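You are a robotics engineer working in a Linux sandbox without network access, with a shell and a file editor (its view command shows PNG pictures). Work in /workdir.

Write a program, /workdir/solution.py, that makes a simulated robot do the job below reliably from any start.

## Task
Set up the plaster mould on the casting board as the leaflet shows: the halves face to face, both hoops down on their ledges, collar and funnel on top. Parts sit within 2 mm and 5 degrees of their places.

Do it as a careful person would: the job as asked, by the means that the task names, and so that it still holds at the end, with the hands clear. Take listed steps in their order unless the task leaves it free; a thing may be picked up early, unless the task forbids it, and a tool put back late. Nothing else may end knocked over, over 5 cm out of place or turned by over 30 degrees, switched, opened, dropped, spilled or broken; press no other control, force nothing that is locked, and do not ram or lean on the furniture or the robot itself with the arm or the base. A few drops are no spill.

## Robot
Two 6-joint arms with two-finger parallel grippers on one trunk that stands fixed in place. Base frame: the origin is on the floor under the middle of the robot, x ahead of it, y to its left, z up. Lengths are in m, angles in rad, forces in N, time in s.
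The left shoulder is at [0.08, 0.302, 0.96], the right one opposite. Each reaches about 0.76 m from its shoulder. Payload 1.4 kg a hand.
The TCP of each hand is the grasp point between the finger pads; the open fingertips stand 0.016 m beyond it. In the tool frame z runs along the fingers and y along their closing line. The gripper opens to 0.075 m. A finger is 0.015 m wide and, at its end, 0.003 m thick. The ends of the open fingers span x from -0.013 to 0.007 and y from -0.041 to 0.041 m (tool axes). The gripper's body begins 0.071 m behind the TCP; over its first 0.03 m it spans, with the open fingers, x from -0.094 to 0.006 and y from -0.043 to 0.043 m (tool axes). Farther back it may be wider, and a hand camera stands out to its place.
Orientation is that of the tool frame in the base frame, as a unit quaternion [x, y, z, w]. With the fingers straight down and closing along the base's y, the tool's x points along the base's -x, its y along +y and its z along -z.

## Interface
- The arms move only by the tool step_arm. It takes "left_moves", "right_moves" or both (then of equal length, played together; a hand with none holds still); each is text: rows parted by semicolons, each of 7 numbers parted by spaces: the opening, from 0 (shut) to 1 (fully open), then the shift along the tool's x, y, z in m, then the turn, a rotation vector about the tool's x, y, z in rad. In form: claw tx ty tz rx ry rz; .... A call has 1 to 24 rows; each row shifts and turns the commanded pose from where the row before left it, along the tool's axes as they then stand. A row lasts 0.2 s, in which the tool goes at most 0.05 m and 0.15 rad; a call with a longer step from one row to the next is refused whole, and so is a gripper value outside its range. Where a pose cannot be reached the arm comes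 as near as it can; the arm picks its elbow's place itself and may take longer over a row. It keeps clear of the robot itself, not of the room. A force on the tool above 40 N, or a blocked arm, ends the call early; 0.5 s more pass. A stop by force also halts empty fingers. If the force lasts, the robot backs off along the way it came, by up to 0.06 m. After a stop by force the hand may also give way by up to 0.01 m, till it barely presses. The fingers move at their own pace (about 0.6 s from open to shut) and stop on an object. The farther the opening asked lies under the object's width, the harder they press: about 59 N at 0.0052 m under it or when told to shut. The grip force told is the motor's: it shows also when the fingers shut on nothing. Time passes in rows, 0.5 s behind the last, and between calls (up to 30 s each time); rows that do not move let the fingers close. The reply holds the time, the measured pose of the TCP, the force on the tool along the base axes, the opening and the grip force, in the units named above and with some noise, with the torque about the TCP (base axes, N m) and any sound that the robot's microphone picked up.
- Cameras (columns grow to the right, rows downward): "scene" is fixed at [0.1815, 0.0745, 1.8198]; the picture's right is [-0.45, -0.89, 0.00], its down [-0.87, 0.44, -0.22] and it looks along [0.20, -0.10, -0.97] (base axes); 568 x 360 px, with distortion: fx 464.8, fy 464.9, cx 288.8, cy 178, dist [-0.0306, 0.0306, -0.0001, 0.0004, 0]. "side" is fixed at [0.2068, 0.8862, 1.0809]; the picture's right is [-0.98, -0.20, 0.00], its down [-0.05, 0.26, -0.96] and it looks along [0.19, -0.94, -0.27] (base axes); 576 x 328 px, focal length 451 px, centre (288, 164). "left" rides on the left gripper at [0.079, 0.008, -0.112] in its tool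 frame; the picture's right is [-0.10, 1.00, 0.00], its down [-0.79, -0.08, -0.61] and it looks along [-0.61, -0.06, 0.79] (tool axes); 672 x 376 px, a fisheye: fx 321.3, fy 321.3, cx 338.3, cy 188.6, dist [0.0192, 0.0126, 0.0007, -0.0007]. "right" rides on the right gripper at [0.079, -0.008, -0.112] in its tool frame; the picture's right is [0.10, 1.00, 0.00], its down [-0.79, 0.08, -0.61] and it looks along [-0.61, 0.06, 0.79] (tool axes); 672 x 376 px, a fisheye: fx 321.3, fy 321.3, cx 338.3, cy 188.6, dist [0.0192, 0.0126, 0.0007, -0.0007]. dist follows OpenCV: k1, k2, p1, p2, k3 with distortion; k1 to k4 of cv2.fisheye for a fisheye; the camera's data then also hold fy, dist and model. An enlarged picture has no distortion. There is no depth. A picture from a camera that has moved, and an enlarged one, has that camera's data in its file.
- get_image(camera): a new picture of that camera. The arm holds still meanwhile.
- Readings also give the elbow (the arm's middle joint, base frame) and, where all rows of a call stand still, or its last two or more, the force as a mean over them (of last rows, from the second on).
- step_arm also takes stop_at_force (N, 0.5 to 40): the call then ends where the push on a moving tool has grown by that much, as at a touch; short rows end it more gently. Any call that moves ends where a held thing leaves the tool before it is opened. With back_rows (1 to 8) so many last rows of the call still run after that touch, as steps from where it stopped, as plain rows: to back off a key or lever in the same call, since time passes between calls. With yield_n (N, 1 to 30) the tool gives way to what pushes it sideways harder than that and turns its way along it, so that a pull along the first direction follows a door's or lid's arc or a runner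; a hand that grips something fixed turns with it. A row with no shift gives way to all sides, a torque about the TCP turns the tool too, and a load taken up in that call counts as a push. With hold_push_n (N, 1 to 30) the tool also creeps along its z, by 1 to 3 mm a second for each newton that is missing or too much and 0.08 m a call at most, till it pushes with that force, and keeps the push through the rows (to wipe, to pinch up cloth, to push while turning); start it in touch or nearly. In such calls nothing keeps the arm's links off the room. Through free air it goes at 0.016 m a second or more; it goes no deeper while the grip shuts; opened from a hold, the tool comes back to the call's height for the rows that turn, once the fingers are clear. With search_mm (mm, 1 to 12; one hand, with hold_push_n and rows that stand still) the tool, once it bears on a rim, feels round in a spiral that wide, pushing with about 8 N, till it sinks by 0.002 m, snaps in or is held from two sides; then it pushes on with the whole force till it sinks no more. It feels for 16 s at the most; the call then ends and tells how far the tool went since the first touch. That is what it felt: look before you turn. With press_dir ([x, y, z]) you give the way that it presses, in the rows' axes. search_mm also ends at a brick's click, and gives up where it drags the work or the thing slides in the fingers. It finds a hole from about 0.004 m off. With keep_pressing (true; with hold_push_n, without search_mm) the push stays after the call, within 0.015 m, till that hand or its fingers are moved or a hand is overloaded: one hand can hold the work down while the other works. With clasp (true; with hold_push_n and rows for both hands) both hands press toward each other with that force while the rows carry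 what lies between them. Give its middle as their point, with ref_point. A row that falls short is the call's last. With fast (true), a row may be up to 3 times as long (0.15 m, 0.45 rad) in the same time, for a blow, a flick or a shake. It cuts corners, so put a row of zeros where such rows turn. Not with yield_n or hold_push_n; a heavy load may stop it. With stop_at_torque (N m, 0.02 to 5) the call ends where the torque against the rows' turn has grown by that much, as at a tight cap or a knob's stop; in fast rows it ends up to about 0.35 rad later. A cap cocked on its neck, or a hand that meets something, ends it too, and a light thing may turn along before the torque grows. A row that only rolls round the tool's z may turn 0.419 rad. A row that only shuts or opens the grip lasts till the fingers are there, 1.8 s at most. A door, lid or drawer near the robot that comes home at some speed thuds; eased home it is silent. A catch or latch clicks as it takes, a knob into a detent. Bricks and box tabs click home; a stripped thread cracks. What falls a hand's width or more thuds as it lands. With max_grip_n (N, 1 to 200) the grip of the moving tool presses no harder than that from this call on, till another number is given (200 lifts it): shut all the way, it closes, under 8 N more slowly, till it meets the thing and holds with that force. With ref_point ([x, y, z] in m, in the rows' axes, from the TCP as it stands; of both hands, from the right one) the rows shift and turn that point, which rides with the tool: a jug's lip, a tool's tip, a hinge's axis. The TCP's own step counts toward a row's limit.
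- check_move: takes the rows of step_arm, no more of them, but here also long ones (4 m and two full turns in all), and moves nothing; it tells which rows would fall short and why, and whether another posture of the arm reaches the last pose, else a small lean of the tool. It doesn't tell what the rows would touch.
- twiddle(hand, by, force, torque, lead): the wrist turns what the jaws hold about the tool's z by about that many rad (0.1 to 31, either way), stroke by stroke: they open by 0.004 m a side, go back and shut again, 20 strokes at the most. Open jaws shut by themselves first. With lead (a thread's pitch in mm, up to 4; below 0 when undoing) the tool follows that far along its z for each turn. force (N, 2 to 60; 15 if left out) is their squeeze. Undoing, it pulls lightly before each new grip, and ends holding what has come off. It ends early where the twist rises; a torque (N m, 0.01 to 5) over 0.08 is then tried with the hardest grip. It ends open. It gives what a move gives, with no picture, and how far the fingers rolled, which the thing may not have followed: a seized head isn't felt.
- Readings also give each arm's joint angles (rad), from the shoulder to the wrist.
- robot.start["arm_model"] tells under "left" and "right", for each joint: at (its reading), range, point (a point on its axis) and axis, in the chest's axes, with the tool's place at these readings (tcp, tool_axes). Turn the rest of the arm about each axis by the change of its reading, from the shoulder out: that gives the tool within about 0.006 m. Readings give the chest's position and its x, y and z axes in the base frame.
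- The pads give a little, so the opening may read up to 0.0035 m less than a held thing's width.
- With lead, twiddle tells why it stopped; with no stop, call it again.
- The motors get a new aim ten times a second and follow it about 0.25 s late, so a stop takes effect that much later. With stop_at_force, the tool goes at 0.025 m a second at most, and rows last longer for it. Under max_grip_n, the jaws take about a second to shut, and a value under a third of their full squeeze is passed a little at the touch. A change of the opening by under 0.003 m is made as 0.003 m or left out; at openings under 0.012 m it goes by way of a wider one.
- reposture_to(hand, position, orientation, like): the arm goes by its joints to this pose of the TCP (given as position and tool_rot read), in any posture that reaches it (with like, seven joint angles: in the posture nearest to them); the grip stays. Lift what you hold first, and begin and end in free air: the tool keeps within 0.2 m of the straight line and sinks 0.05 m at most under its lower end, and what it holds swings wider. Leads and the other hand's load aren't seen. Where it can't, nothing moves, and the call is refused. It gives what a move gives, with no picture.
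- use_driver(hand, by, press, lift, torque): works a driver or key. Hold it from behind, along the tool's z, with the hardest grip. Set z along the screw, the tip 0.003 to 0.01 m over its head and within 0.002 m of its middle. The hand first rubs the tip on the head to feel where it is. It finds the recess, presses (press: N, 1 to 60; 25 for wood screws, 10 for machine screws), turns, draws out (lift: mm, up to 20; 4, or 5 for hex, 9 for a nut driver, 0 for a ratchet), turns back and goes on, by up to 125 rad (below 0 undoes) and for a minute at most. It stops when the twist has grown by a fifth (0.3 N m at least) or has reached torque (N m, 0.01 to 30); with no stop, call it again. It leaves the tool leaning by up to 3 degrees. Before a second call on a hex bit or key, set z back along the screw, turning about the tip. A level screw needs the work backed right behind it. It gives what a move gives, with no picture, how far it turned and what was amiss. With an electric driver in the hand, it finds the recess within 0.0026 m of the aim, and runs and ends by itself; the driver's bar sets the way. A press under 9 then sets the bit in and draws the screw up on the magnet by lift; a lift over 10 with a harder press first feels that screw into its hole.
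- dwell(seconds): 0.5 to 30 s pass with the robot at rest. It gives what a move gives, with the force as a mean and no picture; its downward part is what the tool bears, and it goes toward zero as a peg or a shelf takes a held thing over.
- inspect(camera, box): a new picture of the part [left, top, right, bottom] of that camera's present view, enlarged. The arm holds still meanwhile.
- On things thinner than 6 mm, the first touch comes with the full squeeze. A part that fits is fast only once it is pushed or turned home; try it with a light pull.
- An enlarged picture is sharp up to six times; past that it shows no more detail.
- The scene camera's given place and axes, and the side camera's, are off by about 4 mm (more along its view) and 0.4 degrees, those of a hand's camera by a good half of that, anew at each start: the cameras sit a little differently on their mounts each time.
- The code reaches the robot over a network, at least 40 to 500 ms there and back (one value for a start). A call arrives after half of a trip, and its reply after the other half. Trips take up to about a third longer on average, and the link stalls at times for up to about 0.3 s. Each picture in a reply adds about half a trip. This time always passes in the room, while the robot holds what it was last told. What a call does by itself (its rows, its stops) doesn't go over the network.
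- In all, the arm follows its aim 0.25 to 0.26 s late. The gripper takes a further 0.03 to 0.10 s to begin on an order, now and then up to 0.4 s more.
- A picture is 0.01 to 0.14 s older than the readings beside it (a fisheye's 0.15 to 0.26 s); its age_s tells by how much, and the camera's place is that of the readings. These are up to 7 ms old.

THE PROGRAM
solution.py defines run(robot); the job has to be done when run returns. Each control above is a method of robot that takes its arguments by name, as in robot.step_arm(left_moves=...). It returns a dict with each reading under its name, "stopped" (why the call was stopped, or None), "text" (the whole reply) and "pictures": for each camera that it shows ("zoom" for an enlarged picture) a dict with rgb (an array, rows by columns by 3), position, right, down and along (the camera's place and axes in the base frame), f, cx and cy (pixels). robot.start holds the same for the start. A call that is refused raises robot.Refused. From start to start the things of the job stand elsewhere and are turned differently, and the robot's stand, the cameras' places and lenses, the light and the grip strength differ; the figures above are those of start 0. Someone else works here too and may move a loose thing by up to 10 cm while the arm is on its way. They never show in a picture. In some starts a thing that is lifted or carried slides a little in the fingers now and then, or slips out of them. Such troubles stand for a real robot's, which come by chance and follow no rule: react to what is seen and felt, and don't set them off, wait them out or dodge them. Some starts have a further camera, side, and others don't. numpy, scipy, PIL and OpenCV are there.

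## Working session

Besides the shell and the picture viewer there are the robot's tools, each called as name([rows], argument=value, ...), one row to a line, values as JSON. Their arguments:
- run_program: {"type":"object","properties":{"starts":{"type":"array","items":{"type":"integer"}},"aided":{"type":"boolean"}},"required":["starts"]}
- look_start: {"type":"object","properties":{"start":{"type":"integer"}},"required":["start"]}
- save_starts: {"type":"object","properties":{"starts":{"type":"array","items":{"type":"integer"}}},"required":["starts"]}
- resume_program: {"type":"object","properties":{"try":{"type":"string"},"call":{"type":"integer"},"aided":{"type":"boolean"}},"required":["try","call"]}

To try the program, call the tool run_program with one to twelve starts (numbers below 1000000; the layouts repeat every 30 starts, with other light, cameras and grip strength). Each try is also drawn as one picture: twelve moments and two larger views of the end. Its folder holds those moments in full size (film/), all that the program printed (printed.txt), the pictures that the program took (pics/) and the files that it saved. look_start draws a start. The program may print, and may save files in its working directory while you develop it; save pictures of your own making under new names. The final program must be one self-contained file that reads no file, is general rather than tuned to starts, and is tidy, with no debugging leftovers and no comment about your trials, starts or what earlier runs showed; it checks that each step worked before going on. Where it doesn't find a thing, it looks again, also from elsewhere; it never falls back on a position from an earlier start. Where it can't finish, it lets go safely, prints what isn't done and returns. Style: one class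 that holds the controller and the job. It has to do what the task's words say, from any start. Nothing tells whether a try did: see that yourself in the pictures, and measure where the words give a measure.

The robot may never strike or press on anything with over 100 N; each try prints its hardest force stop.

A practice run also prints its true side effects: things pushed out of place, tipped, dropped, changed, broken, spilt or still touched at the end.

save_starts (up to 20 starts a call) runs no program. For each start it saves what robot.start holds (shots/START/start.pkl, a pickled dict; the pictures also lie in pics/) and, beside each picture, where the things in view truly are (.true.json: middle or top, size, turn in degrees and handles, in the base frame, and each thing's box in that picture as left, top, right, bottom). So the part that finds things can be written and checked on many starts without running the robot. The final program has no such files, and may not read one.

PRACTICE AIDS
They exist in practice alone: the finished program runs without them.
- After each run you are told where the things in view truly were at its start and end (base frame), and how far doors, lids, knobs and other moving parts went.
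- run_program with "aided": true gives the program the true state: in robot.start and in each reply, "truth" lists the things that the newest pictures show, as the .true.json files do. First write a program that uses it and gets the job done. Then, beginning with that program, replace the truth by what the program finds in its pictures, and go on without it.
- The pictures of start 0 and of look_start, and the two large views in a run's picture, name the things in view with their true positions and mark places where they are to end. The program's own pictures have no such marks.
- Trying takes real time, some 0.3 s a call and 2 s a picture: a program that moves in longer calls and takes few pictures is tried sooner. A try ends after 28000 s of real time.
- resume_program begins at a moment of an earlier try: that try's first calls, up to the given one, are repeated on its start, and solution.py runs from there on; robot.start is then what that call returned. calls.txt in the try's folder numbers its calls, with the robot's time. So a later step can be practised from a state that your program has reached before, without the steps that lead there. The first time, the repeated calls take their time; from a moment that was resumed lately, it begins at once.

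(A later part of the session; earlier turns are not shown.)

```bash
cd /workdir; cat src/j_job.py
```

```text
    # ------------------------------------------------------------ the job

    def approach(self, arm, target, subject):
        """Goes to a pose that depends on what is seen; while the arm is little known, it looks from farther back."""
        centres, radii = self.spheres(arm)
        for _ in range(3):
            goal = hover = self.joints_for(arm, target())
            needed, bodies = min(2.5 * self.doubt(arm), 60 * MM), self.obstacles(arm)
            for back in (0.03, 0.06, 0.09, 0.12):
                if needed < 8 * MM or clearance(carry(self.tool(arm, hover), centres), radii, bodies, 0.1) > needed:
                    break
                hover = displaced(arm.hand, goal, -back * forward(arm.hand, goal)[:3, 2])
            if self.margin(arm, goal) < 0:
                raise RuntimeError(f"the {arm.hand} arm can't reach the {subject.kind}")
            self.travel(arm, hover)
            self.sight(arm, subject)
            if hover is goal:
                break

    def lower(self, arm, above, start, end, free=True):
        """Goes down in short steps, each aimed anew; False if the tool strays or something holds it up."""
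        for height in np.linspace(start, end, int((start - end) / (7 * MM)) + 2)[1:]:
            self.glide(arm, above(height), 3.5 * MM, free)
            off = self.offset(arm, above(height))
            if off[2] < -(11 if free else 6) * MM or free and size(off[:2]) > 6 * MM:
                return False
        return True

    def pick(self, arm, thing, grip):
        """Takes a part up. An arm's first visit only shows how far its joints are off, so the plan is made anew."""
        self.park(self.other(arm))
        arm.opening, arm.target, arm.grip = grip.opening, thing, grip
        lift, known = max(KIT[thing.kind].rise * thing.mounted, 32 * MM + KIT[thing.kind].rest), arm.mount is not None

        def above(height):
            return shifted(thing.pose @ grip.taking, height * UP)

        self.approach(arm, lambda: above(HOVER), thing)
        if not known:
            return
        self.settle(arm, above(HOVER), 5 * MM, 1)
        self.glide(arm, above(24 * MM))
        self.sight(arm, thing)
        self.settle(arm, above(24 * MM), 2.5 * MM, 2)
        down = self.lower(arm, above, 24 * MM, MM / 2)
        self.sight(arm, thing)
        if down:
            self.settle(arm, above(MM / 2), 1.2 * MM, free=False)
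        if self.miss(arm, above(0)) > 4 * MM:
            raise RuntimeError(f"the fingers didn't get down round the {thing.kind}")
        self.work_jaws(arm, 0.0)
        if not self.holds(arm):
            self.lose(thing)
            raise RuntimeError(f"the fingers didn't close on the {thing.kind}")
        self.note_holder(thing)
        thing.arm, thing.mounted, arm.thing = arm, False, thing
        in_hand = between_pads(inverse(self.tool(arm)) @ thing.pose, grip.holding)
        spread = in_pads(MM, DEG) + in_air(0.5 * MM, 0.8 * DEG) + in_air(0.005, 0.25) * grip.twist
        self.put(thing, self.tool(arm) @ in_hand, spread)
        self.rise(arm, lift, 6 * MM)
        self.look(arm)

    def let_go(self, arm, rise):
        """Opens the fingers and draws the hand up, clear of the part."""
        thing = arm.thing
        thing.arm = arm.thing = None
        self.put(thing, thing.pose, in_air(1.5 * MM, 1.5 * DEG))
        self.work_jaws(arm, arm.grip.opening)
        self.rise(arm, rise)

    def set_down(self, arm, plan):
        thing, ready = arm.thing, 4 * MM
        release = plan.spot @ plan.grip.holding @ thing.in_hand

        def above(height):
            return shifted(release, height * UP) @ inverse(thing.in_hand)

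        self.travel(arm, self.joints_for(arm, above(30 * MM)))
        self.look(arm)
        self.lower(arm, above, 30 * MM, ready)
        self.settle(arm, above(ready), 1.5 * MM)
        if not self.lower(arm, above, ready, -2.5 * MM, free=False) and self.offset(arm, above(0))[2] < -5 * MM:
            raise RuntimeError(f"the {thing.kind} couldn't be set down")
        self.let_go(arm, HOVER)
        thing.relayed = False
        if tilt(plan.spot) > DEG:
            self.fallen.add(thing.kind)
        else:
            thing.rest = np.eye(4)
        landed = shifted(plan.spot, (thing.pose - release)[:3, 3] * [1, 1, 0])
        self.put(thing, landed, on_table(2 * MM, 3 * DEG) + self.leeway(thing) / 3)
        self.sight(arm, thing)

    def check_seat(self, thing, arms=()):
        """Looks whether a part on the stack has gone home: from where these arms are, then from elsewhere."""
        def nearest_seat():
            return min(self.seats(thing.kind), key=lambda seat: size(gap(seat, thing.pose) * MISS_WEIGHTS))

        seat, released = nearest_seat(), thing.pose
        self.loosen(self.stack(), on_table(0.7 * MM, 0.5 * DEG))
        viewers = chain(arms, self.look_round(carry(seat, thing.shape.middle[None])[0]))
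        if not any(self.shows_on_mould(arm, thing, seat, released) for arm in viewers):
            self.lose(thing)
            raise RuntimeError(f"the {thing.kind} doesn't show on the mould")
        seat = nearest_seat()
        off = gap(np.eye(4), inverse(seat) @ thing.pose)
        if size(off[:2]) > min(1.4 + 0.3 * thing.alarms, 2) * MM or abs(off[2]) > 1.8 * MM or size(off[3:5]) > 3 * DEG:
            thing.alarms += 1
            raise RuntimeError(f"the {thing.kind} didn't go home")
        self.put(thing, levelled(thing.pose, seat[2, 3]), on_table(0.3 * MM, 0.3 * DEG))
        thing.placed = True

    def seek_on_mould(self, thing):
        """A part that isn't on the table may lie on the stack."""
        for seat in () if thing is self.board else self.seats(thing.kind)[:1 + (thing.kind == "half")]:
            thing.pose, thing.mounted = seat, True
            if self.attempt(self.check_seat, thing) or thing.pose is not None:
                return
        raise RuntimeError(f"the {thing.kind} can't be found")

    def place(self, arm, index):
        """Lines the held part up over a seat, lowers it home and lets go; a second half comes in from the side."""
        thing, kit = arm.thing, KIT[arm.thing.kind]
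        second, ready = bool(self.placed(thing.kind)), kit.entry + 4 * MM

        def above(height):
            return self.seats(thing.kind)[index] @ pose(way_in(height, second)) @ inverse(thing.in_hand)

        def line_up(height, within, looks):
            for _ in range(looks):
                self.sight(arm, self.board)
                if not within < self.miss(arm, above(height)) < 5 * MM + height / 2:
                    break
                self.settle(arm, above(height), 0.7 * within)

        self.approach(arm, lambda: above(kit.rise), self.board)
        self.settle(arm, above(kit.rise), 2 * MM)
        if self.lower(arm, above, kit.rise, ready):
            line_up(ready, MM, 3)
        if self.miss(arm, above(ready)) > 4 * MM:
            raise RuntimeError(f"the {thing.kind} couldn't be lined up")
        down = self.lower(arm, above, ready, 1.5 * MM, False)
        self.loosen(self.stack(), on_table(0.7 * MM, 0.5 * DEG))
        if down:
            line_up(1.5 * MM, 0.8 * MM, 2)
        off = self.offset(arm, above(0))
        if size(off[:2]) > 2.5 * MM or off[2] < -4.5 * MM or size(off[3:5]) > 4 * DEG:
            raise RuntimeError(f"the {thing.kind} caught on its way down")
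        thing.mounted = True
        if not self.attempt(self.let_go, arm, max(kit.rise, 35 * MM)):
            self.draw_back()
        self.check_seat(thing, [arm])

    def deliver(self, arm, due):
        """Takes the held part to its seat, or else to a place on the table from which it can be taken anew."""
        thing = arm.thing
        failed = sum(holding is arm.grip.holding for _, holding in thing.failures)
        if thing.kind == due and not thing.relayed and failed < 3:
            costs = self.seat_costs(arm, thing, self.present_grips(arm, np.eye(4)[None]), 0.0)[:, 0]
            if np.isfinite(costs.min()):
                return self.place(arm, int(costs.argmin()))
        releases = KIT[thing.kind].releases
        takes, plan = [(arm, self.present_grips(arm, releases), np.zeros(len(releases)))], None
        if thing.kind == due:
            plan = self.plan_relay(thing, takes)
        elif thing.kind in AFTER_HALVES and due == "half":
            plan = self.with_halves().plan_relay(thing, takes)
        plan = plan or self.plan_relay(thing, takes, onward=False)
        if plan:
            self.set_down(arm, plan)
        elif failed < 2:
            raise RuntimeError(f"there is no room to set the {thing.kind} down")
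        else:
            self.abandon(arm)

    def undone(self):
        return [kind for i, kind in enumerate(STEPS) if len(self.placed(kind)) <= STEPS[:i].count(kind)]

    def advance(self):
        """Does the next thing that is due."""
        if not self.surveys or self.lost():
            self.survey()
        due = self.undone()[0]
        missing = [thing for thing in self.lost() if thing.kind in ("board", due)]
        for arm in self.arms:
            if arm.thing:
                return self.deliver(arm, None if missing else due)
        if missing:
            return self.seek_on_mould(missing[0])
        plan = self.plan_clearing() or self.plan_pick(due)
        plan.thing.relayed = plan.spot is not None
        self.pick(plan.arm, plan.thing, plan.grip)

    def draw_back(self):
        """Frees each hand from wherever a step broke off, and looks how what it still holds now sits in it."""
        for arm in self.arms:
            thing = arm.thing
            if thing and not self.holds(arm):
                thing.arm = arm.thing = None
                self.fallen.add(thing.kind)
                self.lose(thing)
            if arm.target and not arm.parked:
                arm.target.failures.append((arm.hand, arm.grip.holding))
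                if not arm.thing:
                    self.work_jaws(arm, arm.grip.opening)
                self.rise(arm, np.clip(TABLE + 0.2 - self.tool(arm)[2, 3], 5 * MM, 60 * MM))
            if arm.thing and not arm.parked:
                self.loosen([arm.thing], in_pads(3 * MM, 4 * DEG))
                self.look(arm)

    def abandon(self, arm):
        """Lowers the held part on the spot until something bears it, and lets go."""
        thing, start = arm.thing, self.tool(arm)
        drop = carry(thing.pose, thing.shape.corners)[:, 2].min() - TABLE
        self.attempt(self.lower, arm, lambda height: shifted(start, (height - drop) * UP), drop, -2 * MM, False)
        self.attempt(self.let_go, arm, HOVER)
        self.fallen.add(thing.kind)
        self.lose(thing)

    def attempt(self, step, *arguments):
        try:
            step(*arguments)
        except (RuntimeError, ValueError, self.robot.Refused) as trouble:
            print(f"Trouble: {trouble}.")
            return False
        return True

    def run(self):
        setbacks = 0
        for _ in range(MOST_MOVES):
            if not self.undone() or setbacks > MOST_SETBACKS:
                break
            if not self.attempt(self.advance):
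                setbacks += 1 + 2 * bool(self.lost())
                self.attempt(self.draw_back)
        for arm in self.arms:
            for _ in range(3):
                if arm.thing and not self.attempt(self.deliver, arm, None):
                    self.attempt(self.draw_back)
            if arm.thing:
                self.attempt(self.abandon, arm)
            self.attempt(self.park, arm)
        print("Not set up: " + ", ".join(self.undone()) + "." if self.undone() else "The mould is set up.")


def run(robot):
    MouldJob(robot).run()
```

```bash
cd /workdir; ls runs | tail -30; cat sm.sh lg.sh; cat src/z_debug.py
```

```text
057_start205
057_start206
057_start207
058_start208
058_start209
058_start210
058_start211
058_start212
058_start213
058_start214
058_start215
058_start216
058_start217
058_start218
058_start219
059_start211
060_start211
061_start240
061_start241
061_start242
061_start245
061_start246
061_start248
061_start252
061_start253
061_start256
061_start258
061_start262
061_start263
062_start258
#!/bin/bash
# summary of troubles for runs matching a prefix
for r in runs/$1*; do [ -f $r/log.txt ] && { s=$(grep -h "TROUBLE" $r/log.txt | sed 's/.*TROUBLE //' | cut -c1-60 | sort | uniq -c | sed 's/^ *//' | tr '\n' ';'); echo "$r $(tail -1 $r/printed.txt) $s"; }; done
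#!/bin/bash
# lg.sh run pattern nth before after
f=runs/$1/log.txt; n=$(grep -n -E "$2" $f | sed -n "${3:-1}p" | cut -d: -f1); a=$((n-${4:-10})); [ $a -lt 1 ] && a=1
sed -n "$a,$((n+${5:-3}))p" $f | sed -E 's/ +/ /g; s/\[ /[/g; s/ \]/]/g' | cut -c1-${W:-210}


import pickle, time, traceback
np.set_printoptions(suppress=True, linewidth=200, precision=2)
UN = np.array([MM] * 3 + [DEG] * 3)
SAVE = True
LOG = open('log.txt', 'w')


class Debug(MouldJob):
    shots = 0
    lags = []
    drawn = []

    def say(self, *a):
        print(f"[{self.reply['t']:6.1f}]", *a, flush=True, file=LOG)

    def come_to_rest(self, arm):
        t, T = self.reply['t'], self.tool(arm)
        super().come_to_rest(arm)
        if size(gap(T, self.tool(arm))[:3]) > 0.5 * MM:
            self.say("  CREPT", gap(T, self.tool(arm)) / UN, "j3 %.2f" % arm.read[2])

    def picture(self, camera, region):
        self.drawn = []
        self.shots += 1
        v = super().picture(camera, region)
        self.state = SAVE and camera != "scene" and pickle.dumps(dict(arm=camera, arms=self.arms, things=self.things, covariance=self.covariance, table=self.table, easel=self.easel, clutter=self.clutter))
        return v

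    def play(self, arm, aims):
        try:
            super().play(arm, aims)
        finally:
            for l in self.reply["text"].split("\n"):
                if not l.startswith(("t:", "left_", "right_", "chest", "left joints allow", "right joints allow", "stops so far")) and l.strip():
                    self.say("   >>", l[:200])

    def drive(self, arm, path, free=True):
        before, dr, start = arm.read.copy(), arm.drag.copy(), self.joints(arm)
        super().drive(arm, path, free)
        self.lags.append(dict(hand=arm.hand, before=before, start=start, path=np.array(path), aim=arm.aim.copy(), read=arm.read.copy(), drag=dr,
                              free=free, held=arm.thing and arm.thing.kind, now=self.joints(arm), t=self.reply['t']))

    def settle(self, arm, goal, *a, **k):
        n, m = len(self.lags), self.miss(arm, goal)
        super().settle(arm, goal, *a, **k)
        self.say(f"  settle {m/MM:.1f} -> {self.miss(arm, goal)/MM:.1f} in {len(self.lags)-n}", self.offset(arm, goal) / UN)

    def lower(self, arm, above, start, end, free=True):
        n, glide, log = len(self.lags), self.glide, []

        def spy(arm, goal, *a):
            glide(arm, goal, *a)
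            log.append("(%.1f %.1f %.1f)" % tuple(self.offset(arm, goal)[:3] / MM))
        self.glide = spy
        try:
            r = super().lower(arm, above, start, end, free)
        finally:
            del self.glide
            self.say(f"  lower {start/MM:.0f}->{end/MM:.0f}", " ".join(log), (self.offset(arm, above(end)) / UN)[3:], "j3 %.2f" % arm.read[2])
        return r

    def match(self, view, arm, subjects):
        r = super().match(view, arm, subjects)
        r.held = bool(subjects) and subjects[0].arm is not None
        return r

    def absorb(self, r):
        self.drawn.append(r.edges)
        super().absorb(r)

    def dump(self, v, arm, tag=""):
        im = np.ascontiguousarray(v.rgb[:, :, ::-1].astype(np.uint8))
        for e in self.drawn:
            for u, ok, o in zip(e.pixels, e.found, e.outline):
                cv2.circle(im, tuple(np.round(u * 8).astype(int)), 9, ((0, 200, 0) if o else (255, 120, 0)) if ok else ((0, 0, 255) if o else (255, 0, 255)), -1, cv2.LINE_AA, 3)
        cv2.imwrite(f"o{self.shots:03d}{tag}.jpg", im)

    def look(self, arm):
        t0, c0 = self.tool(arm), time.time()
        h0 = arm.thing and arm.thing.in_hand
        v = self.last_view = super().look(arm)
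        self.say(f"  look#{self.shots} {time.time()-c0:.1f}s tool", gap(t0, self.tool(arm)) / UN, f"doubt {self.doubt(arm)/MM:.1f}",
                 " ".join(f"{t.kind}{'*' * bool(t.arm)}:{t.count}/{t.support:.2f}" for t in self.things if t.pose is not None and t.count >= 15),
                 *(["slid", gap(h0, arm.thing.in_hand) / UN] if arm.thing else []))
        self.dump(v, arm)
        if SAVE:
            import zlib
            open(f"s{self.shots:03d}.pkz", "wb").write(zlib.compress(self.state, 1))
        return v

    def likeliest(self, view, arm, thing, guesses, spread):
        g, m = super().likeliest(view, arm, thing, guesses, spread)
        self.say(f"  likeliest {thing.kind} merit {m} guess", [i for i, x in enumerate(guesses) if np.array_equal(x, g)])
        return g, m

    def survey(self):
        super().survey()
        self.say("SURVEY", self.shots, "easel", self.easel and (self.easel.pose[:2, 3].round(3), round(heading(self.easel.pose) / DEG)), "clutter", [c.shape.middle[:2].round(2).tolist() for c in self.clutter])
        self.say("   ", "; ".join(f"{t.kind} " + ("LOST" if t.pose is None else f"{t.pose[0,3]:.3f} {t.pose[1,3]:.3f} {heading(t.pose)/DEG:.0f}") for t in self.things))

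    def adopt(self, group, frame, doubt):
        if self.surveys:
            self.say("  adopt", group[0].thing.kind, frame[:2, 3].round(3).tolist(), round(heading(frame) / DEG), "tilt", round(tilt(frame) / DEG), "rest", group[0].pose[2, :3].round(1))
        super().adopt(group, frame, doubt)

    def plan_pick(self, kind):
        t = time.time()
        p = super().plan_pick(kind)
        T = p.thing.pose @ p.grip.taking
        self.say(f"PLAN {p.thing.kind} {p.arm.hand} cost {p.cost:.1f} lean {np.arcsin(-T[2,0])/DEG:.0f} width {p.grip.width/MM:.0f} grip", p.grip.taking[:3, 3] / MM, "spot", None if p.spot is None else (p.spot[:2, 3], round(heading(p.spot) / DEG)), f"{time.time()-t:.1f}s")
        return p

    def plan_clearing(self):
        p = super().plan_clearing()
        if p:
            self.say('PLAN CLEAR', p.thing.kind, p.arm.hand, p.cost, p.spot[:2, 3])
        return p

    def pick(self, arm, thing, grip):
        super().pick(arm, thing, grip)
        if arm.thing: self.say(f" picked width {arm.width/MM:.1f} force {self.reply[arm.hand + '_grip_force']} in-hand off", gap(inverse(grip.holding), thing.in_hand) / UN)

    def place(self, arm, index):
        self.say(" PLACE", arm.thing.kind, index)
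        super().place(arm, index)

    def set_down(self, arm, plan):
        spot = plan.spot
        self.say(" SET DOWN", arm.thing.kind, spot[:2, 3].round(3).tolist(), round(heading(spot) / DEG))
        super().set_down(arm, plan)

    def check_seat(self, thing, arms=()):
        seat = min(self.seats(thing.kind), key=lambda seat: size(gap(seat, thing.pose) * MISS_WEIGHTS))
        self.say("  released at", gap(np.eye(4), inverse(seat) @ thing.pose) / UN)
        try:
            super().check_seat(thing, arms)
        finally:
            if thing.pose is not None:
                self.say(f"  seat check {thing.count}/{thing.support:.2f}", gap(np.eye(4), inverse(seat) @ thing.pose) / UN)
                self.dump(self.last_view, None, "i")
        self.say(" SEATED", thing.kind)

    def attempt(self, step, *arguments):
        def spy(*a):
            try:
                step(*a)
            except Exception as e:
                self.say("TROUBLE", e, "" if isinstance(e, RuntimeError) else traceback.format_exc())
                raise
        ok = super().attempt(spy, *arguments)
        if not ok:
            self.say("  ^^^ widths", [a.width for a in self.arms], "tool", [self.tool(a)[:3, 3].round(3).tolist() for a in self.arms])
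        return ok


def run(robot):
    job = Debug(robot)
    try:
        job.run()
    except Exception:
        print(traceback.format_exc())
    for arm in job.arms:
        job.say(arm.hand, "offsets", arm.model[OFFSETS] / DEG, "base", arm.model[BASE] / UN, "mount", arm.model[MOUNT] / UN, "drag", arm.drag)
    pickle.dump(job.lags, open("lags.pkl", "wb"))
```

```bash
cd /workdir; cat src/a_base.py src/e_arm.py src/f_kit.py
```

```text
"""Sets up the plaster mould on its casting board: foot, both halves, blue hoop, red hoop, collar, funnel."""
from copy import copy
from itertools import chain, product
from types import SimpleNamespace as Record

import cv2
import numpy as np
from scipy.linalg import block_diag
from scipy.spatial.transform import Rotation

MM = 0.001
DEG = np.pi / 180
TABLE = 0.75
UP = np.array([0.0, 0.0, 1.0])
DOWNWARD = np.diag([-1.0, 1, -1])


# ---------------------------------------------------------------- poses

def turn(axis, angle):
    """Rotation matrices about a coordinate axis (0, 1 or 2), for one angle or an array of them."""
    angle = np.asarray(angle, float)
    i, j = (axis + 1) % 3, (axis + 2) % 3
    out = np.zeros(angle.shape + (3, 3))
    out[..., axis, axis] = 1
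    out[..., i, i] = out[..., j, j] = np.cos(angle)
    out[..., j, i] = np.sin(angle)
    out[..., i, j] = -np.sin(angle)
    return out


def pose(place=(0, 0, 0), axes=np.eye(3)):
    place, axes = np.asarray(place, float), np.asarray(axes, float)
    out = np.zeros(np.broadcast_shapes(place.shape[:-1], axes.shape[:-2]) + (4, 4))
    out[..., :3, :3], out[..., :3, 3], out[..., 3, 3] = axes, place, 1
    return out


def inverse(frame):
    return np.linalg.inv(frame)


def carry(frame, points):
    """Points given in a frame, expressed in that frame's parent."""
    return points @ np.swapaxes(frame[..., :3, :3], -1, -2) + frame[..., None, :3, 3]


def shifted(frame, by):
    out = frame.copy()
    out[..., :3, 3] += by
    return out


def nudged(frame, step):
    """A frame shifted by step[:3] and turned about its own origin by step[3:], both along the parent's axes."""
    return pose(frame[:3, 3] + step[:3], Rotation.from_rotvec(step[3:]).as_matrix() @ frame[:3, :3])


def gap(start, end):
    """The step that nudges one frame onto another."""
    return np.r_[end[:3, 3] - start[:3, 3], Rotation.from_matrix(end[:3, :3] @ start[:3, :3].T).as_rotvec()]


def size(vector):
    return float(np.linalg.norm(vector))


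def heading(frame):
    return float(np.arctan2(frame[1, 0], frame[0, 0]))


def tilt(frame):
    return float(np.arccos(np.clip(frame[2, 2], -1, 1)))


def levelled(frame, height):
    return pose([*frame[:2, 3], height], turn(2, heading(frame)))



# ---------------------------------------------------------------- the arms

SIDES = {"left": 1.0, "right": -1.0}
UPPER_ARM, FOREARM, WRIST, TCP = 0.264, (0.245, 0.0, 0.06), 0.074, (-0.044, 0.0, -0.1663)
JOINT_AXES = (2, 1, 1, 1, 0, 2)
# The joints' range is LIMITS @ joints <= BOUNDS; the last row lets the wrist bend less when the arm is stretched.
LIMITS = np.r_[-np.eye(6), np.eye(6), [[0, 0, -0.33, 1, 0, 0]]]
BOUNDS = np.array([2.583, 1.536, -0.48, 1.536, -0.035, 2.059, 3.019, 2.059, 3.054, 1.536, 3.107, 2.059, 1.22])
PARKINGS = np.array([[swing, 0.0, 1.45, 1.45, 1.57, 0.0] for swing in (-0.9, -1.3, -1.7)])
AHEAD = np.array([0.0, 0.1, 1.75, 1.25, 1.57, 0.0])
LINK_WEIGHTS = ((1, 14.4, (0, 0, 0.132)), (2, 9.6, (0.12, 0, 0.05)),
                (3, 4.6, (0.01, 0, -0.055)), (5, 9.8, (-0.01, 0, -0.05)))
FRICTION = np.array([3.3, 4.0, 1.5, 7.0, 5.0, 5.3]) * 1e-3
FRICTION_PER_TORQUE = np.array([0, 1.1, 1.5, 0, 0, 0]) * 1e-3
SCATTER = np.array([1.0, 3.5, 5.0, 3.5, 2.5, 2.0]) * 1e-3
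DROOP = np.array([0, 8, 8, 0, 0, 0]) * 1e-3
READING_SPREAD = np.array([0.12 * MM] * 3 + [0.6e-3] * 3)
PLAY = np.array([3.0, 0.7, 0.5, 0.5, 0.6, 0.6]) * 1e-3
FULL_OPENING = 75 * MM
HAND_GAZE = np.array([-0.61, 0, 0.79])

# What the pictures teach about an arm, six numbers each: joint offsets, sag per torque, play, a passing joint error,
# a nudge of the arm's base and one of the camera on its mount.
OFFSETS, PASSING, BASE, MOUNT = (slice(6 * i, 6 * i + 6) for i in (0, 3, 4, 5))
ARM_MEAN = np.r_[np.zeros(6), np.array([0, 1, 2, 6, 3, 0]) * 1e-3, PLAY, np.zeros(10), -0.6 * DEG, np.zeros(7)]
ARM_SPREAD = np.r_[np.array([1, 1.3, 1.3, 2.5, 2.5, 2.5]) * DEG, np.array([0, 1.5, 3, 5, 4, 0]) * 1e-3, 0.4 * PLAY,
                   np.repeat([1.5e-3, 2e-3, 2.5 * MM, 0.4 * DEG, 2.5 * MM, 0.25 * DEG], 3)]


def joint_signs(hand):
    return np.array([-SIDES[hand], 1, 1, 1, SIDES[hand], SIDES[hand]])


def shoulder(hand):
    return np.array([0.06, 0.3 * SIDES[hand], 0.96])


def links(hand, joints):
    """The frames of an arm's six links and of its tool, for one set of joint angles or an array of them."""
    angles = (np.asarray(joints) - np.array([0, 0, 1, 1, 1, 0]) * np.pi / 2) * joint_signs(hand)
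    places = (shoulder(hand), (0.02, 0, 0), (0, 0, UPPER_ARM), FOREARM, (0, 0, -WRIST), (0, 0, 0))
    frames = [np.eye(4)]
    for i, (place, axis) in enumerate(zip(places, JOINT_AXES)):
        frames.append(frames[-1] @ pose(place, turn(axis, angles[..., i])))
    return frames[1:] + [frames[-1] @ pose(TCP, DOWNWARD)]


def forward(hand, joints):
    return links(hand, joints)[-1]


def backward(hand, tool):
    """The joint angles for tool poses; where one is out of reach the elbow comes out straight."""
    x, z = -tool[..., :3, 0], tool[..., :3, 2]
    wrist = tool[..., :3, 3] - TCP[0] * x + TCP[2] * z - shoulder(hand)
    swing = np.arctan2(wrist[..., 1], wrist[..., 0])
    x, z, wrist = (np.einsum("...ji,...j->i...", turn(2, swing), v) for v in (x, z, wrist))
    aside, pitch = np.arcsin(np.clip(z[1], -1, 1)), np.arctan2(-z[0], -z[2])
    out, up = wrist[0] - 0.02 + WRIST * np.sin(pitch), wrist[2] + WRIST * np.cos(pitch)
    forearm = size(FOREARM)
    bend = np.arccos(np.clip((out ** 2 + up ** 2 - UPPER_ARM ** 2 - forearm ** 2) / (2 * UPPER_ARM * forearm), -1, 1))
    lift = np.arctan2(out, up) - np.arctan2(forearm * np.sin(bend), UPPER_ARM + forearm * np.cos(bend))
    elbow = bend + np.arctan2(FOREARM[2], FOREARM[0])
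    ahead, above = np.cos(pitch) * x[0] - np.sin(pitch) * x[2], np.sin(pitch) * x[0] + np.cos(pitch) * x[2]
    roll = np.arctan2(np.cos(aside) * x[1] + np.sin(aside) * above, ahead)
    angles = np.stack([swing, lift, elbow, pitch + np.pi - lift - elbow, aside, roll], -1)
    return angles * joint_signs(hand) + np.array([0, 0, 0, 0, np.pi / 2, 0])


def jacobian(hand, joints):
    """The nudge of the tool for each joint's turn, and the torque of gravity on each joint."""
    frames = links(hand, joints)
    axes = np.array([f[:3, axis] for f, axis in zip(frames, JOINT_AXES)]) * joint_signs(hand)[:, None]
    origins = np.array([f[:3, 3] for f in frames[:6]])
    torques = np.zeros(6)
    for link, weight, centre in LINK_WEIGHTS:
        arms = carry(frames[link], np.array([centre])) - origins
        torques[:link + 1] -= weight * np.cross(axes, arms)[:link + 1, 2]
    return np.r_[np.cross(axes, frames[6][:3, 3] - origins).T, axes.T], torques


def arm_prior(hand):
    """The covariance of an arm's model: joint offsets turn the tool, but ahead of the shoulder they hardly shift it."""
    spread = np.diag(ARM_SPREAD)
    spread[BASE, OFFSETS][:3] = -jacobian(hand, AHEAD)[0][:3] * ARM_SPREAD[OFFSETS]
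    return spread @ spread.T


def displaced(hand, joints, by):
    """Joint angles that shift the tool by about that much, giving up its orientation first where the reach ends."""
    goal, weights = shifted(forward(hand, joints), by), np.array([1, 1, 1, 0.08, 0.08, 0.08])
    bounds = np.maximum(BOUNDS - 0.06, LIMITS @ joints)
    for _ in range(10):
        room = bounds - LIMITS @ joints
        rates = np.r_[jacobian(hand, joints)[0] * weights[:, None], 3 * LIMITS[room < 0]]
        miss = np.r_[gap(forward(hand, joints), goal) * weights, 3 * room[room < 0]]
        step = np.linalg.solve(rates.T @ rates + 3e-4 * np.eye(6), rates.T @ miss)
        joints = joints + step / max(size(step) / 0.4, 1)
    return joints


def parking(hand, eye):
    """The posture in which an arm waits aside: swung out only as far as it takes to clear a camera's view."""
    sights = np.linspace(eye, np.mgrid[0.25:0.7:0.05, -0.3:0.5:0.05, TABLE:TABLE + 1].reshape(3, -1).T, 40)
    corners = np.array(links(hand, PARKINGS)[1:])[..., :3, 3]
    arm = np.concatenate(np.linspace(corners[:-1], corners[1:], 6))
    hidden = (np.linalg.norm(sights[:, :, None, None] - arm, axis=-1).min((0, 2)) < 65 * MM).mean(0)
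    return PARKINGS[np.argmin(hidden - 0.08 * PARKINGS[:, 0])]


def lever(offset):
    """How a nudge of a body shows at a point that lies this far from its origin."""
    out = np.eye(6)
    out[:3, 3:] = np.cross(offset, np.eye(3))
    return out


def in_parent(frame):
    """Turns nudges along a frame's axes into nudges along its parent's."""
    return np.kron(np.eye(2), frame[:3, :3])


# ---------------------------------------------------------------- the hand (mm, tool frame)

# Sections of a finger from its tip back: z, the span along x, thickness.
FINGER = ((15.3, -6.3, 5.2, 3), (5, -12.8, 6.2, 4.8), (-10, -23.3, 6.2, 7.3),
          (-42, -46.8, 6.2, 19.5), (-62, -94, 6.2, 25))


def hand_shape(width, traced):
    """The hand as its camera sees it: either with edges to be traced, or a little larger, as a mask."""
    paint, grow = ("finger", 0) if traced else ("unknown", 1)
    solids, half = [box("unknown", -96, 10, -70, 70, -105, -61, edged=False)], width / MM / 2
    for side in (1, -1):
        rings = [ring(x0 - grow, x1 + grow, *sorted(side * (half + y) for y in (-grow / 2, thick + grow)), z + grow)
                 for z, x0, x1, thick in FINGER]
        solids += [solid(paint, *rings[i:i + 2], edged=traced and i < 3) for i in range(4)]
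    form = shape(solids)
    front = form.points[:, 2] > -38 * MM
    form.points, form.tangents = form.points[front], form.tangents[front]
    return form


def hand_spheres():
    """Spheres that cover the shut hand, and the side to which each moves as it opens."""
    depths, *profile = np.array(((16, -7.5, 7.5, 3),) + FINGER[1:])[::-1].T
    spheres = []
    for z in (16, 11, 6, 1, -5, -12, -20, -30, -42, -52, -62):
        x0, x1, thick = (np.interp(z, depths, values) for values in profile)
        for x in np.linspace(x0, max(x1, 7.5), int((x1 - x0) / (5 if z > -10 else 11)) + 2):
            spheres += [(x, side * y, z, 0, side) for side in (1, -1) for y in (0, thick)]
    for z in np.r_[-62:-42:3, -42:-20:7]:
        x0, _, thick = (np.interp(z, depths, values) for values in profile)
        spheres += [(x0, side * y, z, 3, side) for side in (1, -1) for y in np.linspace(3, thick, 4)]
    spheres += [(x, y, -80, 11, 0) for x in np.linspace(-86, -2, 7) for y in np.linspace(-42, 42, 7)]
    spheres += [(-44, 0, -120, 32, 0), (-85, 0, -110, 20, 0), (-44, 0, -240, 50, 0), (88, 0, -124, 23, 0)]
    spheres += [(x, 0, -124, 9, 0) for x in (0, 18, 36, 54)]
    spheres += [(*point, 35, 0) for point in circle(-44, 0, 55, -170, 8)]
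    spheres = np.array(spheres, float)
    return Record(centres=spheres[:, :3] * MM, radii=spheres[:, 3] * MM, sides=spheres[:, 4])


HAND = hand_spheres()


def hand_points(width):
    return HAND.centres + np.multiply.outer(width, np.outer(HAND.sides, [0, 0.5, 0]))


def clearance(points, radii, bodies, enough=40 * MM):
    """For each set of spheres, the least gap to any of the bodies, up to a gap that is enough."""
    flat = points.reshape(-1, 3)
    radii = np.broadcast_to(radii, points.shape[:-1]).ravel()
    gaps = np.full(len(flat), float(enough))
    lows, highs = (np.ascontiguousarray(flat.T + sign * (radii + enough)) for sign in (-1, 1))
    for body in bodies:
        corners = carry(body.pose, body.shape.corners)
        near = np.flatnonzero(((lows < corners.max(0)[:, None]) & (highs > corners.min(0)[:, None])).all(0))
        local = (flat[near] - body.pose[:3, 3]) @ body.pose[:3, :3]
        faces = np.min([(part.normals @ local.T - part.offsets[:, None]).max(0) for part in body.shape.solids], axis=0)
        gaps[near] = np.minimum(gaps[near], faces - radii[near])
    return gaps.reshape(points.shape[:-1]).min(-1)


# ---------------------------------------------------------------- how the parts are held and where they go

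PAD_DEPTH = 8 * MM
LEANS = np.arange(-42, 61, 6) * DEG
LEVEL_LEANS = np.r_[-114:-50:12, 66, 72:130:9] * DEG
ROUND = np.arange(24) * 15 * DEG
SKEWS = np.array([-20, -14, -7, 7, 14, 20]) * DEG
TILTS = np.array([-9, -5, 5, 9]) * DEG
ALONG = (-37, -29, -20, -10, 0, 10, 20, 29, 37)


def pinches(width, offsets, heights, yaws=(0, np.pi), leans=LEANS, skews=(0,), tilts=(0,), frame=np.eye(4), cost=0.0):
    """Grips across the y of a frame within a part, leaning about the closing line (lengths in mm).

    taking and holding are the tool's poses in the part's frame before and after the pads have squared it up, by the
    angle twist. A twisted grip reaches farther but is too unsure to seat a part with.
    """
    choices = np.meshgrid(offsets, heights, leans, yaws, skews, tilts)
    offset, height, lean, yaw, skew, slant = (choice.ravel() for choice in choices)
    axes = turn(2, yaw) @ turn(1, -lean) @ DOWNWARD
    pads = np.c_[offset, np.zeros(len(offset)), height] * MM
    twisted = turn(2, skew) @ turn(0, slant) @ axes
    taking, holding = (frame @ pose(pads - PAD_DEPTH * a[:, :, 2], a) for a in (twisted, axes))
    off_centre = ((offset - np.median(offsets)) / 25) ** 2 + (height - min(heights)) / 12
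    return Record(taking=taking, holding=holding, twist=np.hypot(skew, slant), width=np.full(len(pads), width * MM),
                  opening=np.minimum(FULL_OPENING, (width + 22) * MM + np.abs(skew) * 0.04),
                  cost=cost + off_centre + (skew / (4 * DEG)) ** 2 + (slant / (2 * DEG)) ** 2)


def joined(*families):
    return Record(**{name: np.concatenate([vars(family)[name] for family in families]) for name in vars(families[0])})


def some(grips, index):
    return Record(**{name: values[index] for name, values in vars(grips).items()})


def crosswise(x):
    return pose([x * MM, 0, 0], turn(2, np.pi / 2))


def block_grips(width, offsets):
    return joined(pinches(width, offsets, (11, 14, 17)), pinches(width, offsets[::2], (15,), skews=SKEWS, cost=8),
                  pinches(width, offsets[::2], (16, 19), skews=SKEWS, tilts=TILTS, cost=8))


def hoop_grips(length, width):
    """Grips across the whole hoop, and on the wall at either end."""
    ends = [pinches(2.85, (-12, 0, 12), (12, 14.5), frame=crosswise(side * (length - 2.85) / 2), cost=4)
            for side in (1, -1)]
    return joined(pinches(width, ALONG, (11, 13, 15)), *ends)


def half_grips():
    """Grips near the top of a half, and for one that lies on its side also grips round its middle."""
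    return joined(pinches(45.8, (-13, -8, -3, 2, 7), (63, 66, 69)),
                  pinches(41.9, (-16, 16), (63, 66, 69), frame=crosswise(-3.05), cost=5),
                  pinches(51.8, (-8, -2, 4), (38,), leans=LEVEL_LEANS, cost=3),
                  pinches(45.8, (-8, -2, 4), (63,), leans=LEVEL_LEANS, cost=3),
                  pinches(44.9, (-19, 19), (45,), leans=LEVEL_LEANS, frame=crosswise(-1.55), cost=5),
                  pinches(41.9, (-14, 14), (63,), leans=LEVEL_LEANS, frame=crosswise(-3.05), cost=5))


def funnel_grips():
    """Grips across the rim; dearer where the hand's camera would look into the mouth and not see the stem."""
    grips = joined(pinches(52.4, (0,), (42,), ROUND), pinches(52.4, (0,), (42,), ROUND, LEVEL_LEANS, cost=3))
    grips.cost += 6 * np.exp(-(np.arccos(-grips.holding[:, 2, :3] @ HAND_GAZE) / (30 * DEG)) ** 2)
    return grips


def clear_of_itself(form, grips):
    """Those grips for which the hand comes down round the part and shuts on it with the pads alone."""
    part, rooms = [Record(shape=form, pose=np.eye(4))], []
    for first in range(0, len(grips.cost), 200):
        batch = some(grips, slice(first, first + 200))
        sweep = pose(np.outer((0, 0.01, 0.025), UP)) @ batch.taking[:, None]
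        opened = clearance(carry(sweep, hand_points(batch.opening)[:, None]), HAND.radii, part, 3 * MM).min(1)
        shut = clearance(carry(batch.holding, hand_points(batch.width + 5 * MM)), HAND.radii, part, 3 * MM)
        rooms.append(np.minimum(opened, shut))
    return some(grips, np.concatenate(rooms) > 2.4 * MM)


def toppled(form, axis, angle):
    """The pose over the table of a part that has tipped over by so many degrees."""
    axes = turn(axis, angle * DEG)
    return pose(-np.r_[(axes @ form.middle)[:2], (form.corners @ axes[2]).min()], axes)


def kind_of_part(name, paint, period, weight=0.0, entry=0, rise=0, seat=(0, 0, 0), grips=None, rest=0, falls=(), sag=0):
    """period: the turn after which it looks the same; weight in N; seat: its place on what bears it; entry: the height
    over its seat at which it engages; rise: the height from which it is lowered; rest: its height over the table (mm);
    falls: the axes and angles by which it may tip over; sag: by how much it is left to sink on when it is laid down."""
    return name, Record(paint=paint, period=period, weight=weight, entry=entry * MM, rise=rise * MM, rest=rest * MM,
                        seat=np.array(seat) * MM, grips=grips and clear_of_itself(SHAPES[name], grips),
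                        rests=[pose(rest * MM * UP)] + [toppled(SHAPES[name], *fall) for fall in falls],
                        releases=pose(axes=turn(1, -sag * DEG) @ turn(2, np.arange(0, 2 * np.pi - DEG, period))))


KIT = dict([
    kind_of_part("board", "board", np.pi),
    kind_of_part("foot", "plaster", np.pi, 1.8, 6, 32, (0, 0, 20.7), block_grips(58, ALONG)),
    kind_of_part("half", "plaster", 2 * np.pi, 2.4, 6, 40, (24, 0, 20), half_grips(),
                 falls=((1, -90), (1, 95), (0, -95), (0, 95))),
    kind_of_part("blue", "blue", np.pi, 0.2, 34, 78, (0, 0, 17.8), hoop_grips(97, 59)),
    kind_of_part("red", "red", np.pi, 0.2, 28, 46, (0, 0, 52), hoop_grips(91, 53)),
    kind_of_part("collar", "plaster", np.pi, 1.2, 6, 30, (0, 0, 80), block_grips(46, ALONG[1:-1])),
    kind_of_part("funnel", "yellow", 15 * DEG, 0.2, 14, 32, (0, 0, 6), funnel_grips(),
                 rest=7, falls=((1, 62),), sag=12)])
STEPS = ("foot", "half", "half", "blue", "red", "collar", "funnel")
AFTER_HALVES = ("blue", "red", "collar")
SEARCH_ORDER = ((("board",), 0.55), (("yellow",), 0.42), (("blue", "bluish"), 0.55), (("red",), 0.55),
                (("plaster", "unknown", "bluish"), 0.6))
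SEEN = 0.45
WORK_MIDDLE = np.array([0.43, 0.07])
HAND_VIEW = (150, 0, 526, 376)
LOOKOUTS = [[np.r_[first + swing, AHEAD[1:]] for swing in (0.0, 0.55, 1.1)] for first in (0.0, 0.2, -0.2)]
RELAY_COST = 10.0
MOST_MOVES, MOST_SETBACKS = 80, 24
SQUEEZE = 35.0
HOVER, VIEWING, DROP = 55 * MM, 125 * MM, 3 * MM
ASKEW = pose(axes=np.r_[[np.eye(3)], turn(0, [-0.15, 0.15]), turn(1, [-0.15, 0.15])])
SCENE_SPREAD = np.array([7 * MM, 7 * MM, 3 * MM, 0, 0, 0.5 * DEG])
PICTURE_NOISE = np.array([0.15 * MM] * 3 + [0.12 * DEG] * 3)
MISS_WEIGHTS = np.array([1, 1, 0.4, 0.04, 0.04, 0.045])
JOINT_SETS = np.array(list(product((0, 1), repeat=6)))
TABLE_LEVEL = Record(shape=shape([box("table", 100, 1500, -1500, 1500, -100, 0, edged=False)]), pose=pose(TABLE * UP))
TRUNK = Record(shape=SHAPES["trunk"], pose=np.eye(4))
ROUTE_CHOICES = sorted(product((0, 0.07, 0.1, 0.13, 0.16, 0.2, 0.24, 0.3), (0, 0.05, 0.1, 0.22)), key=sum)


def among(thing, things):
    return any(thing is other for other in things)


def yaws_of(kind, rest, step):
    """The turns about the vertical in which a part that rests in this way looks different."""
    return np.arange(0, (2 * np.pi if tilt(rest) else KIT[kind].period) - DEG, step)


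def propped(form, frame):
    """The poses of a part that lies about like this on the table, but with one side up on something."""
    middle = carry(frame, form.middle[None])[0]
    frames = pose(middle, Rotation.from_rotvec(circle(0, 0, 13 * DEG, 0, 8)).as_matrix()) @ pose(-middle) @ frame
    return shifted(frames, np.outer(TABLE - carry(frames, form.corners)[..., 2].min(1), UP))


def on_table(across, angle):
    return np.array([across, across, 0, 0, 0, angle])


def in_air(across, angle):
    return np.repeat([across, angle], 3)


def in_pads(along, angle):
    return np.array([along, 0, along, 0, angle, 0])


def way_in(height, beside):
    """Where a part is, in its seat's frame, at a height over it: beside another part, it curves in above the keys."""
    return np.array([max(height - 6 * MM, 0) ** 2 / 0.06 * beside, 0, height])


def between_pads(in_hand, holding):
    """A part's pose in the hand once the pads have centred it and turned its sides flat against them."""
    pads = carry(holding, PAD_DEPTH * UP[None])[0]
    squared = nudged(in_hand @ pose(pads), np.r_[np.zeros(3), np.cross(in_hand[:3, :3] @ holding[:3, 1], [0, 1, 0])])
    return shifted(squared, [0, -squared[1, 3], 0]) @ pose(-pads)
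```

```bash
cd /workdir; cat runs/061_start258/printed.txt | sort | uniq -c; for r in runs/061*; do echo $r $(grep -c Trouble $r/printed.txt) $(grep Trouble $r/printed.txt | sort | uniq -c | tr '\n' ' '); done; ls runs/*168* -d; grep -n -E "PLACE|TROUBLE|lower|SEATED|seat check|released" runs/062_start258/log.txt | cut -c1-220 | sed -n 1,100p
```

```text
      1 The mould is set up.
     12 Trouble: the blue caught on its way down.
      1 Trouble: the foot caught on its way down.
      2 Trouble: the half caught on its way down.
      1 Trouble: the half couldn't be lined up.
runs/061_start240 0
runs/061_start241 0
runs/061_start242 1 1 Trouble: the blue didn't go home.
runs/061_start245 0
runs/061_start246 1 1 Trouble: the half isn't where it was.
runs/061_start248 1 1 Trouble: the blue didn't go home.
runs/061_start252 1 1 Trouble: the half isn't where it was.
runs/061_start253 0
runs/061_start256 1 1 Trouble: the left arm stopped short: stopped in row 9 (left hand): the held thing left the tool; the commanded pose is now the measured one.
runs/061_start258 16 12 Trouble: the blue caught on its way down. 1 Trouble: the foot caught on its way down. 2 Trouble: the half caught on its way down. 1 Trouble: the half couldn't be lined up.
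runs/061_start262 2 1 Trouble: the foot caught on its way down. 1 Trouble: the foot couldn't be lined up.
runs/061_start263 1 1 Trouble: the blue didn't go home.
runs/052_start168
11:[  38.7]   lower 24->0 (1.2 -0.0 2.9) (-1.5 -0.6 -1.7) (-0.2 -0.2 -1.4) (1.7 0.2 1.3) [ 0.01 -0.38  0.05] j3 0.87
18:[  61.3]   lower 30->4 (1.9 -1.0 0.4) (2.1 -0.1 2.0) (2.9 0.6 1.0) (-1.1 -0.3 -0.4) [-0.1   0.14 -0.01] j3 1.66
20:[  62.5]   lower 4->-2 (-0.4 0.4 -2.1) [-0.04  0.14  0.02] j3 1.66
27:[  79.3]   lower 24->0 (-1.5 -0.6 -1.6) (0.4 -0.6 0.5) (0.3 0.4 -0.1) (-0.2 -0.3 0.8) [-0.02 -0.   -0.04] j3 1.92
32:[  86.4]  PLACE foot 1
36:[  99.1]   lower 32->10 (0.5 -1.4 -0.3) (-0.5 -0.1 1.5) (-0.3 -0.0 -1.5) (-1.0 0.3 -1.9) [0.07 0.5  0.04] j3 0.92
40:[ 105.4]   lower 10->2 (1.6 -0.0 1.0) (0.5 0.2 1.5) [-0.06 -0.18  0.16] j3 0.92
42:[ 110.1]   released at [-0.04 -0.3   0.17 -0.13  0.08 -0.11]
45:[ 111.2]   seat check 270/0.90 [-0.08 -0.19 -0.    0.    0.   -0.27]
46:[ 111.2]  SEATED foot
52:[ 127.0]   lower 24->0 (-0.2 -0.3 0.6) (-0.3 0.3 0.2) (0.6 1.1 1.2) (0.8 -1.5 2.0) [-0.53 -0.3  -0.  ] j3 1.45
57:[ 136.6]  PLACE half 0
60:[ 150.3]   lower 40->10 (0.7 -0.5 0.4) (-0.4 -0.2 -3.0) (0.3 0.6 -4.1) (2.4 -0.2 8.5) (0.7 -0.2 3.2) [-0.1  -0.5  -0.19] j3 0.76
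65:[ 159.7]   lower 10->2 (-1.9 -0.2 -2.6) (-0.0 -0.1 1.9) [ 0.02  0.15 -0.16] j3 0.81
70:[ 170.2]   released at [ 0.14 -0.36  0.61  0.03 -0.17  0.06]
73:[ 171.3]   seat check 225/0.96 [-0.18 -0.2   0.    0.    0.   -0.19]
74:[ 171.3]  SEATED half
80:[ 186.8]   lower 24->0 (-1.2 1.5 -1.9) (1.0 -0.3 0.1) (0.3 0.1 0.8) (0.4 0.2 0.4) [ 0.2  -0.03 -0.08] j3 1.96
85:[ 194.2]  PLACE half 0
88:[ 210.3]   lower 40->10 (0.8 0.2 -0.5) (0.9 -1.4 2.4) (1.9 -0.5 0.6) (0.5 0.0 1.8) (0.4 0.2 -0.4) [-0.02 -0.    0.1 ] j3 0.83
90:[ 214.2]   lower 10->2 (0.1 -0.2 -1.9) (0.1 -0.3 -1.8) [-0.03 -0.12 -0.  ] j3 0.84
95:[ 227.0]   released at [ 0.15 -0.2   3.17 -0.07  0.09 -0.14]
98:[ 228.1]   seat check 298/0.93 [ 0.16  0.05  0.    0.    0.   -0.1 ]
99:[ 228.1]  SEATED half
106:[ 246.3]   lower 24->0 (-0.0 0.7 -1.6) (-0.8 0.2 -1.7) (-0.9 0.2 -0.9) (-0.0 0.3 1.7) [0.   0.07 0.06] j3 1.19
113:[ 263.8]   lower 30->4 (1.0 0.4 1.5) (1.3 1.2 -0.2) (1.3 -1.1 0.1) (0.4 0.2 -0.1) [0.11 0.1  0.17] j3 1.40
115:[ 265.0]   lower 4->-2 (-0.7 -0.5 -2.1) [-0.12  0.2  -0.35] j3 1.39
122:[ 286.2]   lower 24->0 (1.4 -0.5 1.5) (1.0 -0.5 1.5) (0.3 0.1 0.0) (1.1 -0.2 0.9) [-0.01 -0.17  0.14] j3 1.61
127:[ 294.5]  PLACE blue 1
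130:[ 309.6]   lower 78->38 (0.3 -1.2 3.6) (1.1 0.8 1.0) (-2.4 0.2 -1.1) (0.2 0.2 -0.4) (0.7 0.0 1.3) (0.7 -0.6 0.4) [-0.2  -0.25 -0.2 ] j3 0.87
134:[ 318.1]   lower 38->2 (1.1 0.8 -1.9) (0.3 0.7 -6.9) [ 0.13 -0.18  0.  ] j3 0.88
135:[ 318.1] TROUBLE the blue caught on its way down 
138:[ 321.8]  PLACE blue 1
141:[ 333.3]   lower 78->38 (1.5 0.3 -2.6) (-1.1 0.5 -5.2) (-0.0 -0.1 -0.9) (0.4 0.2 2.0) (-0.6 -0.0 -3.3) (0.3 0.5 0.2) [0.08 0.23 0.22] j3 0.88
143:[ 342.9]   lower 38->2 (0.8 -0.7 2.4) (0.1 -0.0 -1.1) (1.0 -0.1 2.4) (-0.0 -0.0 -3.1) (0.0 -0.1 -1.7) (0.4 0.0 -0.9) [-0.02 -0.15  0.06] j3 0.95
145:[ 348.9]   released at [ 0.06  0.58  1.95  0.16 -0.09 -0.1 ]
148:[ 349.9]   seat check 94/0.96 [-0.31  0.49  0.    0.    0.   -0.14]
149:[ 349.9]  SEATED blue
155:[ 365.9]   lower 24->0 (-2.8 -0.3 -2.0) (-0.8 0.0 -1.1) (-0.3 -0.1 -0.7) (0.8 0.1 0.4) [ 0.06 -0.17  0.12] j3 1.91
160:[ 373.2]  PLACE red 1
163:[ 385.3]   lower 46->32 (-1.0 0.1 -3.2) (-0.9 -0.0 -4.2) [ 0.    0.23 -0.05] j3 0.75
170:[ 403.5]   lower 32->2 (-0.4 -0.1 -1.5) (0.8 0.3 -2.9) (0.7 -0.2 3.5) (1.0 -0.1 1.1) (0.5 -0.2 -0.9) [-0.01 -0.1   0.04] j3 0.87
172:[ 408.6]   released at [ 0.56  0.06  2.6   0.07 -0.07 -0.03]
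175:[ 409.7]   seat check 127/0.94 [ 0.13 -0.    0.    0.    0.   -0.12]
176:[ 409.7]  SEATED red
182:[ 426.1]   lower 24->0 (-1.1 -0.6 -1.0) (-1.0 -0.4 -0.6) (0.3 -0.9 0.4) (1.7 -0.6 1.9) [-0.3  -0.39  0.17] j3 1.57
187:[ 435.5]  PLACE collar 1
190:[ 446.7]   lower 30->10 (1.2 -0.2 5.0) (0.7 -0.1 2.5) (-0.7 -0.0 -3.2) [-0.02  0.32  0.14] j3 0.79
194:[ 453.0]   lower 10->2 (1.1 0.4 -0.9) (-0.3 0.3 1.1) [ 0.14 -0.17  0.05] j3 0.83
196:[ 457.9]   released at [-0.16  0.16 -0.15  0.25  0.33  0.01]
199:[ 459.0]   seat check 183/0.95 [-0.48 -0.4   0.    0.    0.    0.56]
200:[ 459.0]  SEATED collar
206:[ 476.9]   lower 24->0 (0.2 -0.4 -0.8) (1.0 -0.0 -0.1) (-0.5 0.6 -0.7) (0.3 -0.2 0.2) [-0.06 -0.16 -0.05] j3 1.80
211:[ 484.5]  PLACE funnel 16
214:[ 493.7]   lower 32->18 (0.2 0.1 -1.3) (0.8 0.7 1.4) [ 0.13 -0.14  0.15] j3 1.07
218:[ 503.6]   lower 18->2 (-1.6 -0.2 -2.0) (0.3 0.3 -1.1) (0.1 -0.6 0.8) [ 0.06  0.15 -0.35] j3 1.13
220:[ 508.4]   released at [ 0.26  0.35  0.51 -0.04 -0.19  0.27]
223:[ 509.5]   seat check 182/0.91 [-0.32  0.11  0.    0.    0.   -0.04]
224:[ 509.5]  SEATED funnel
```

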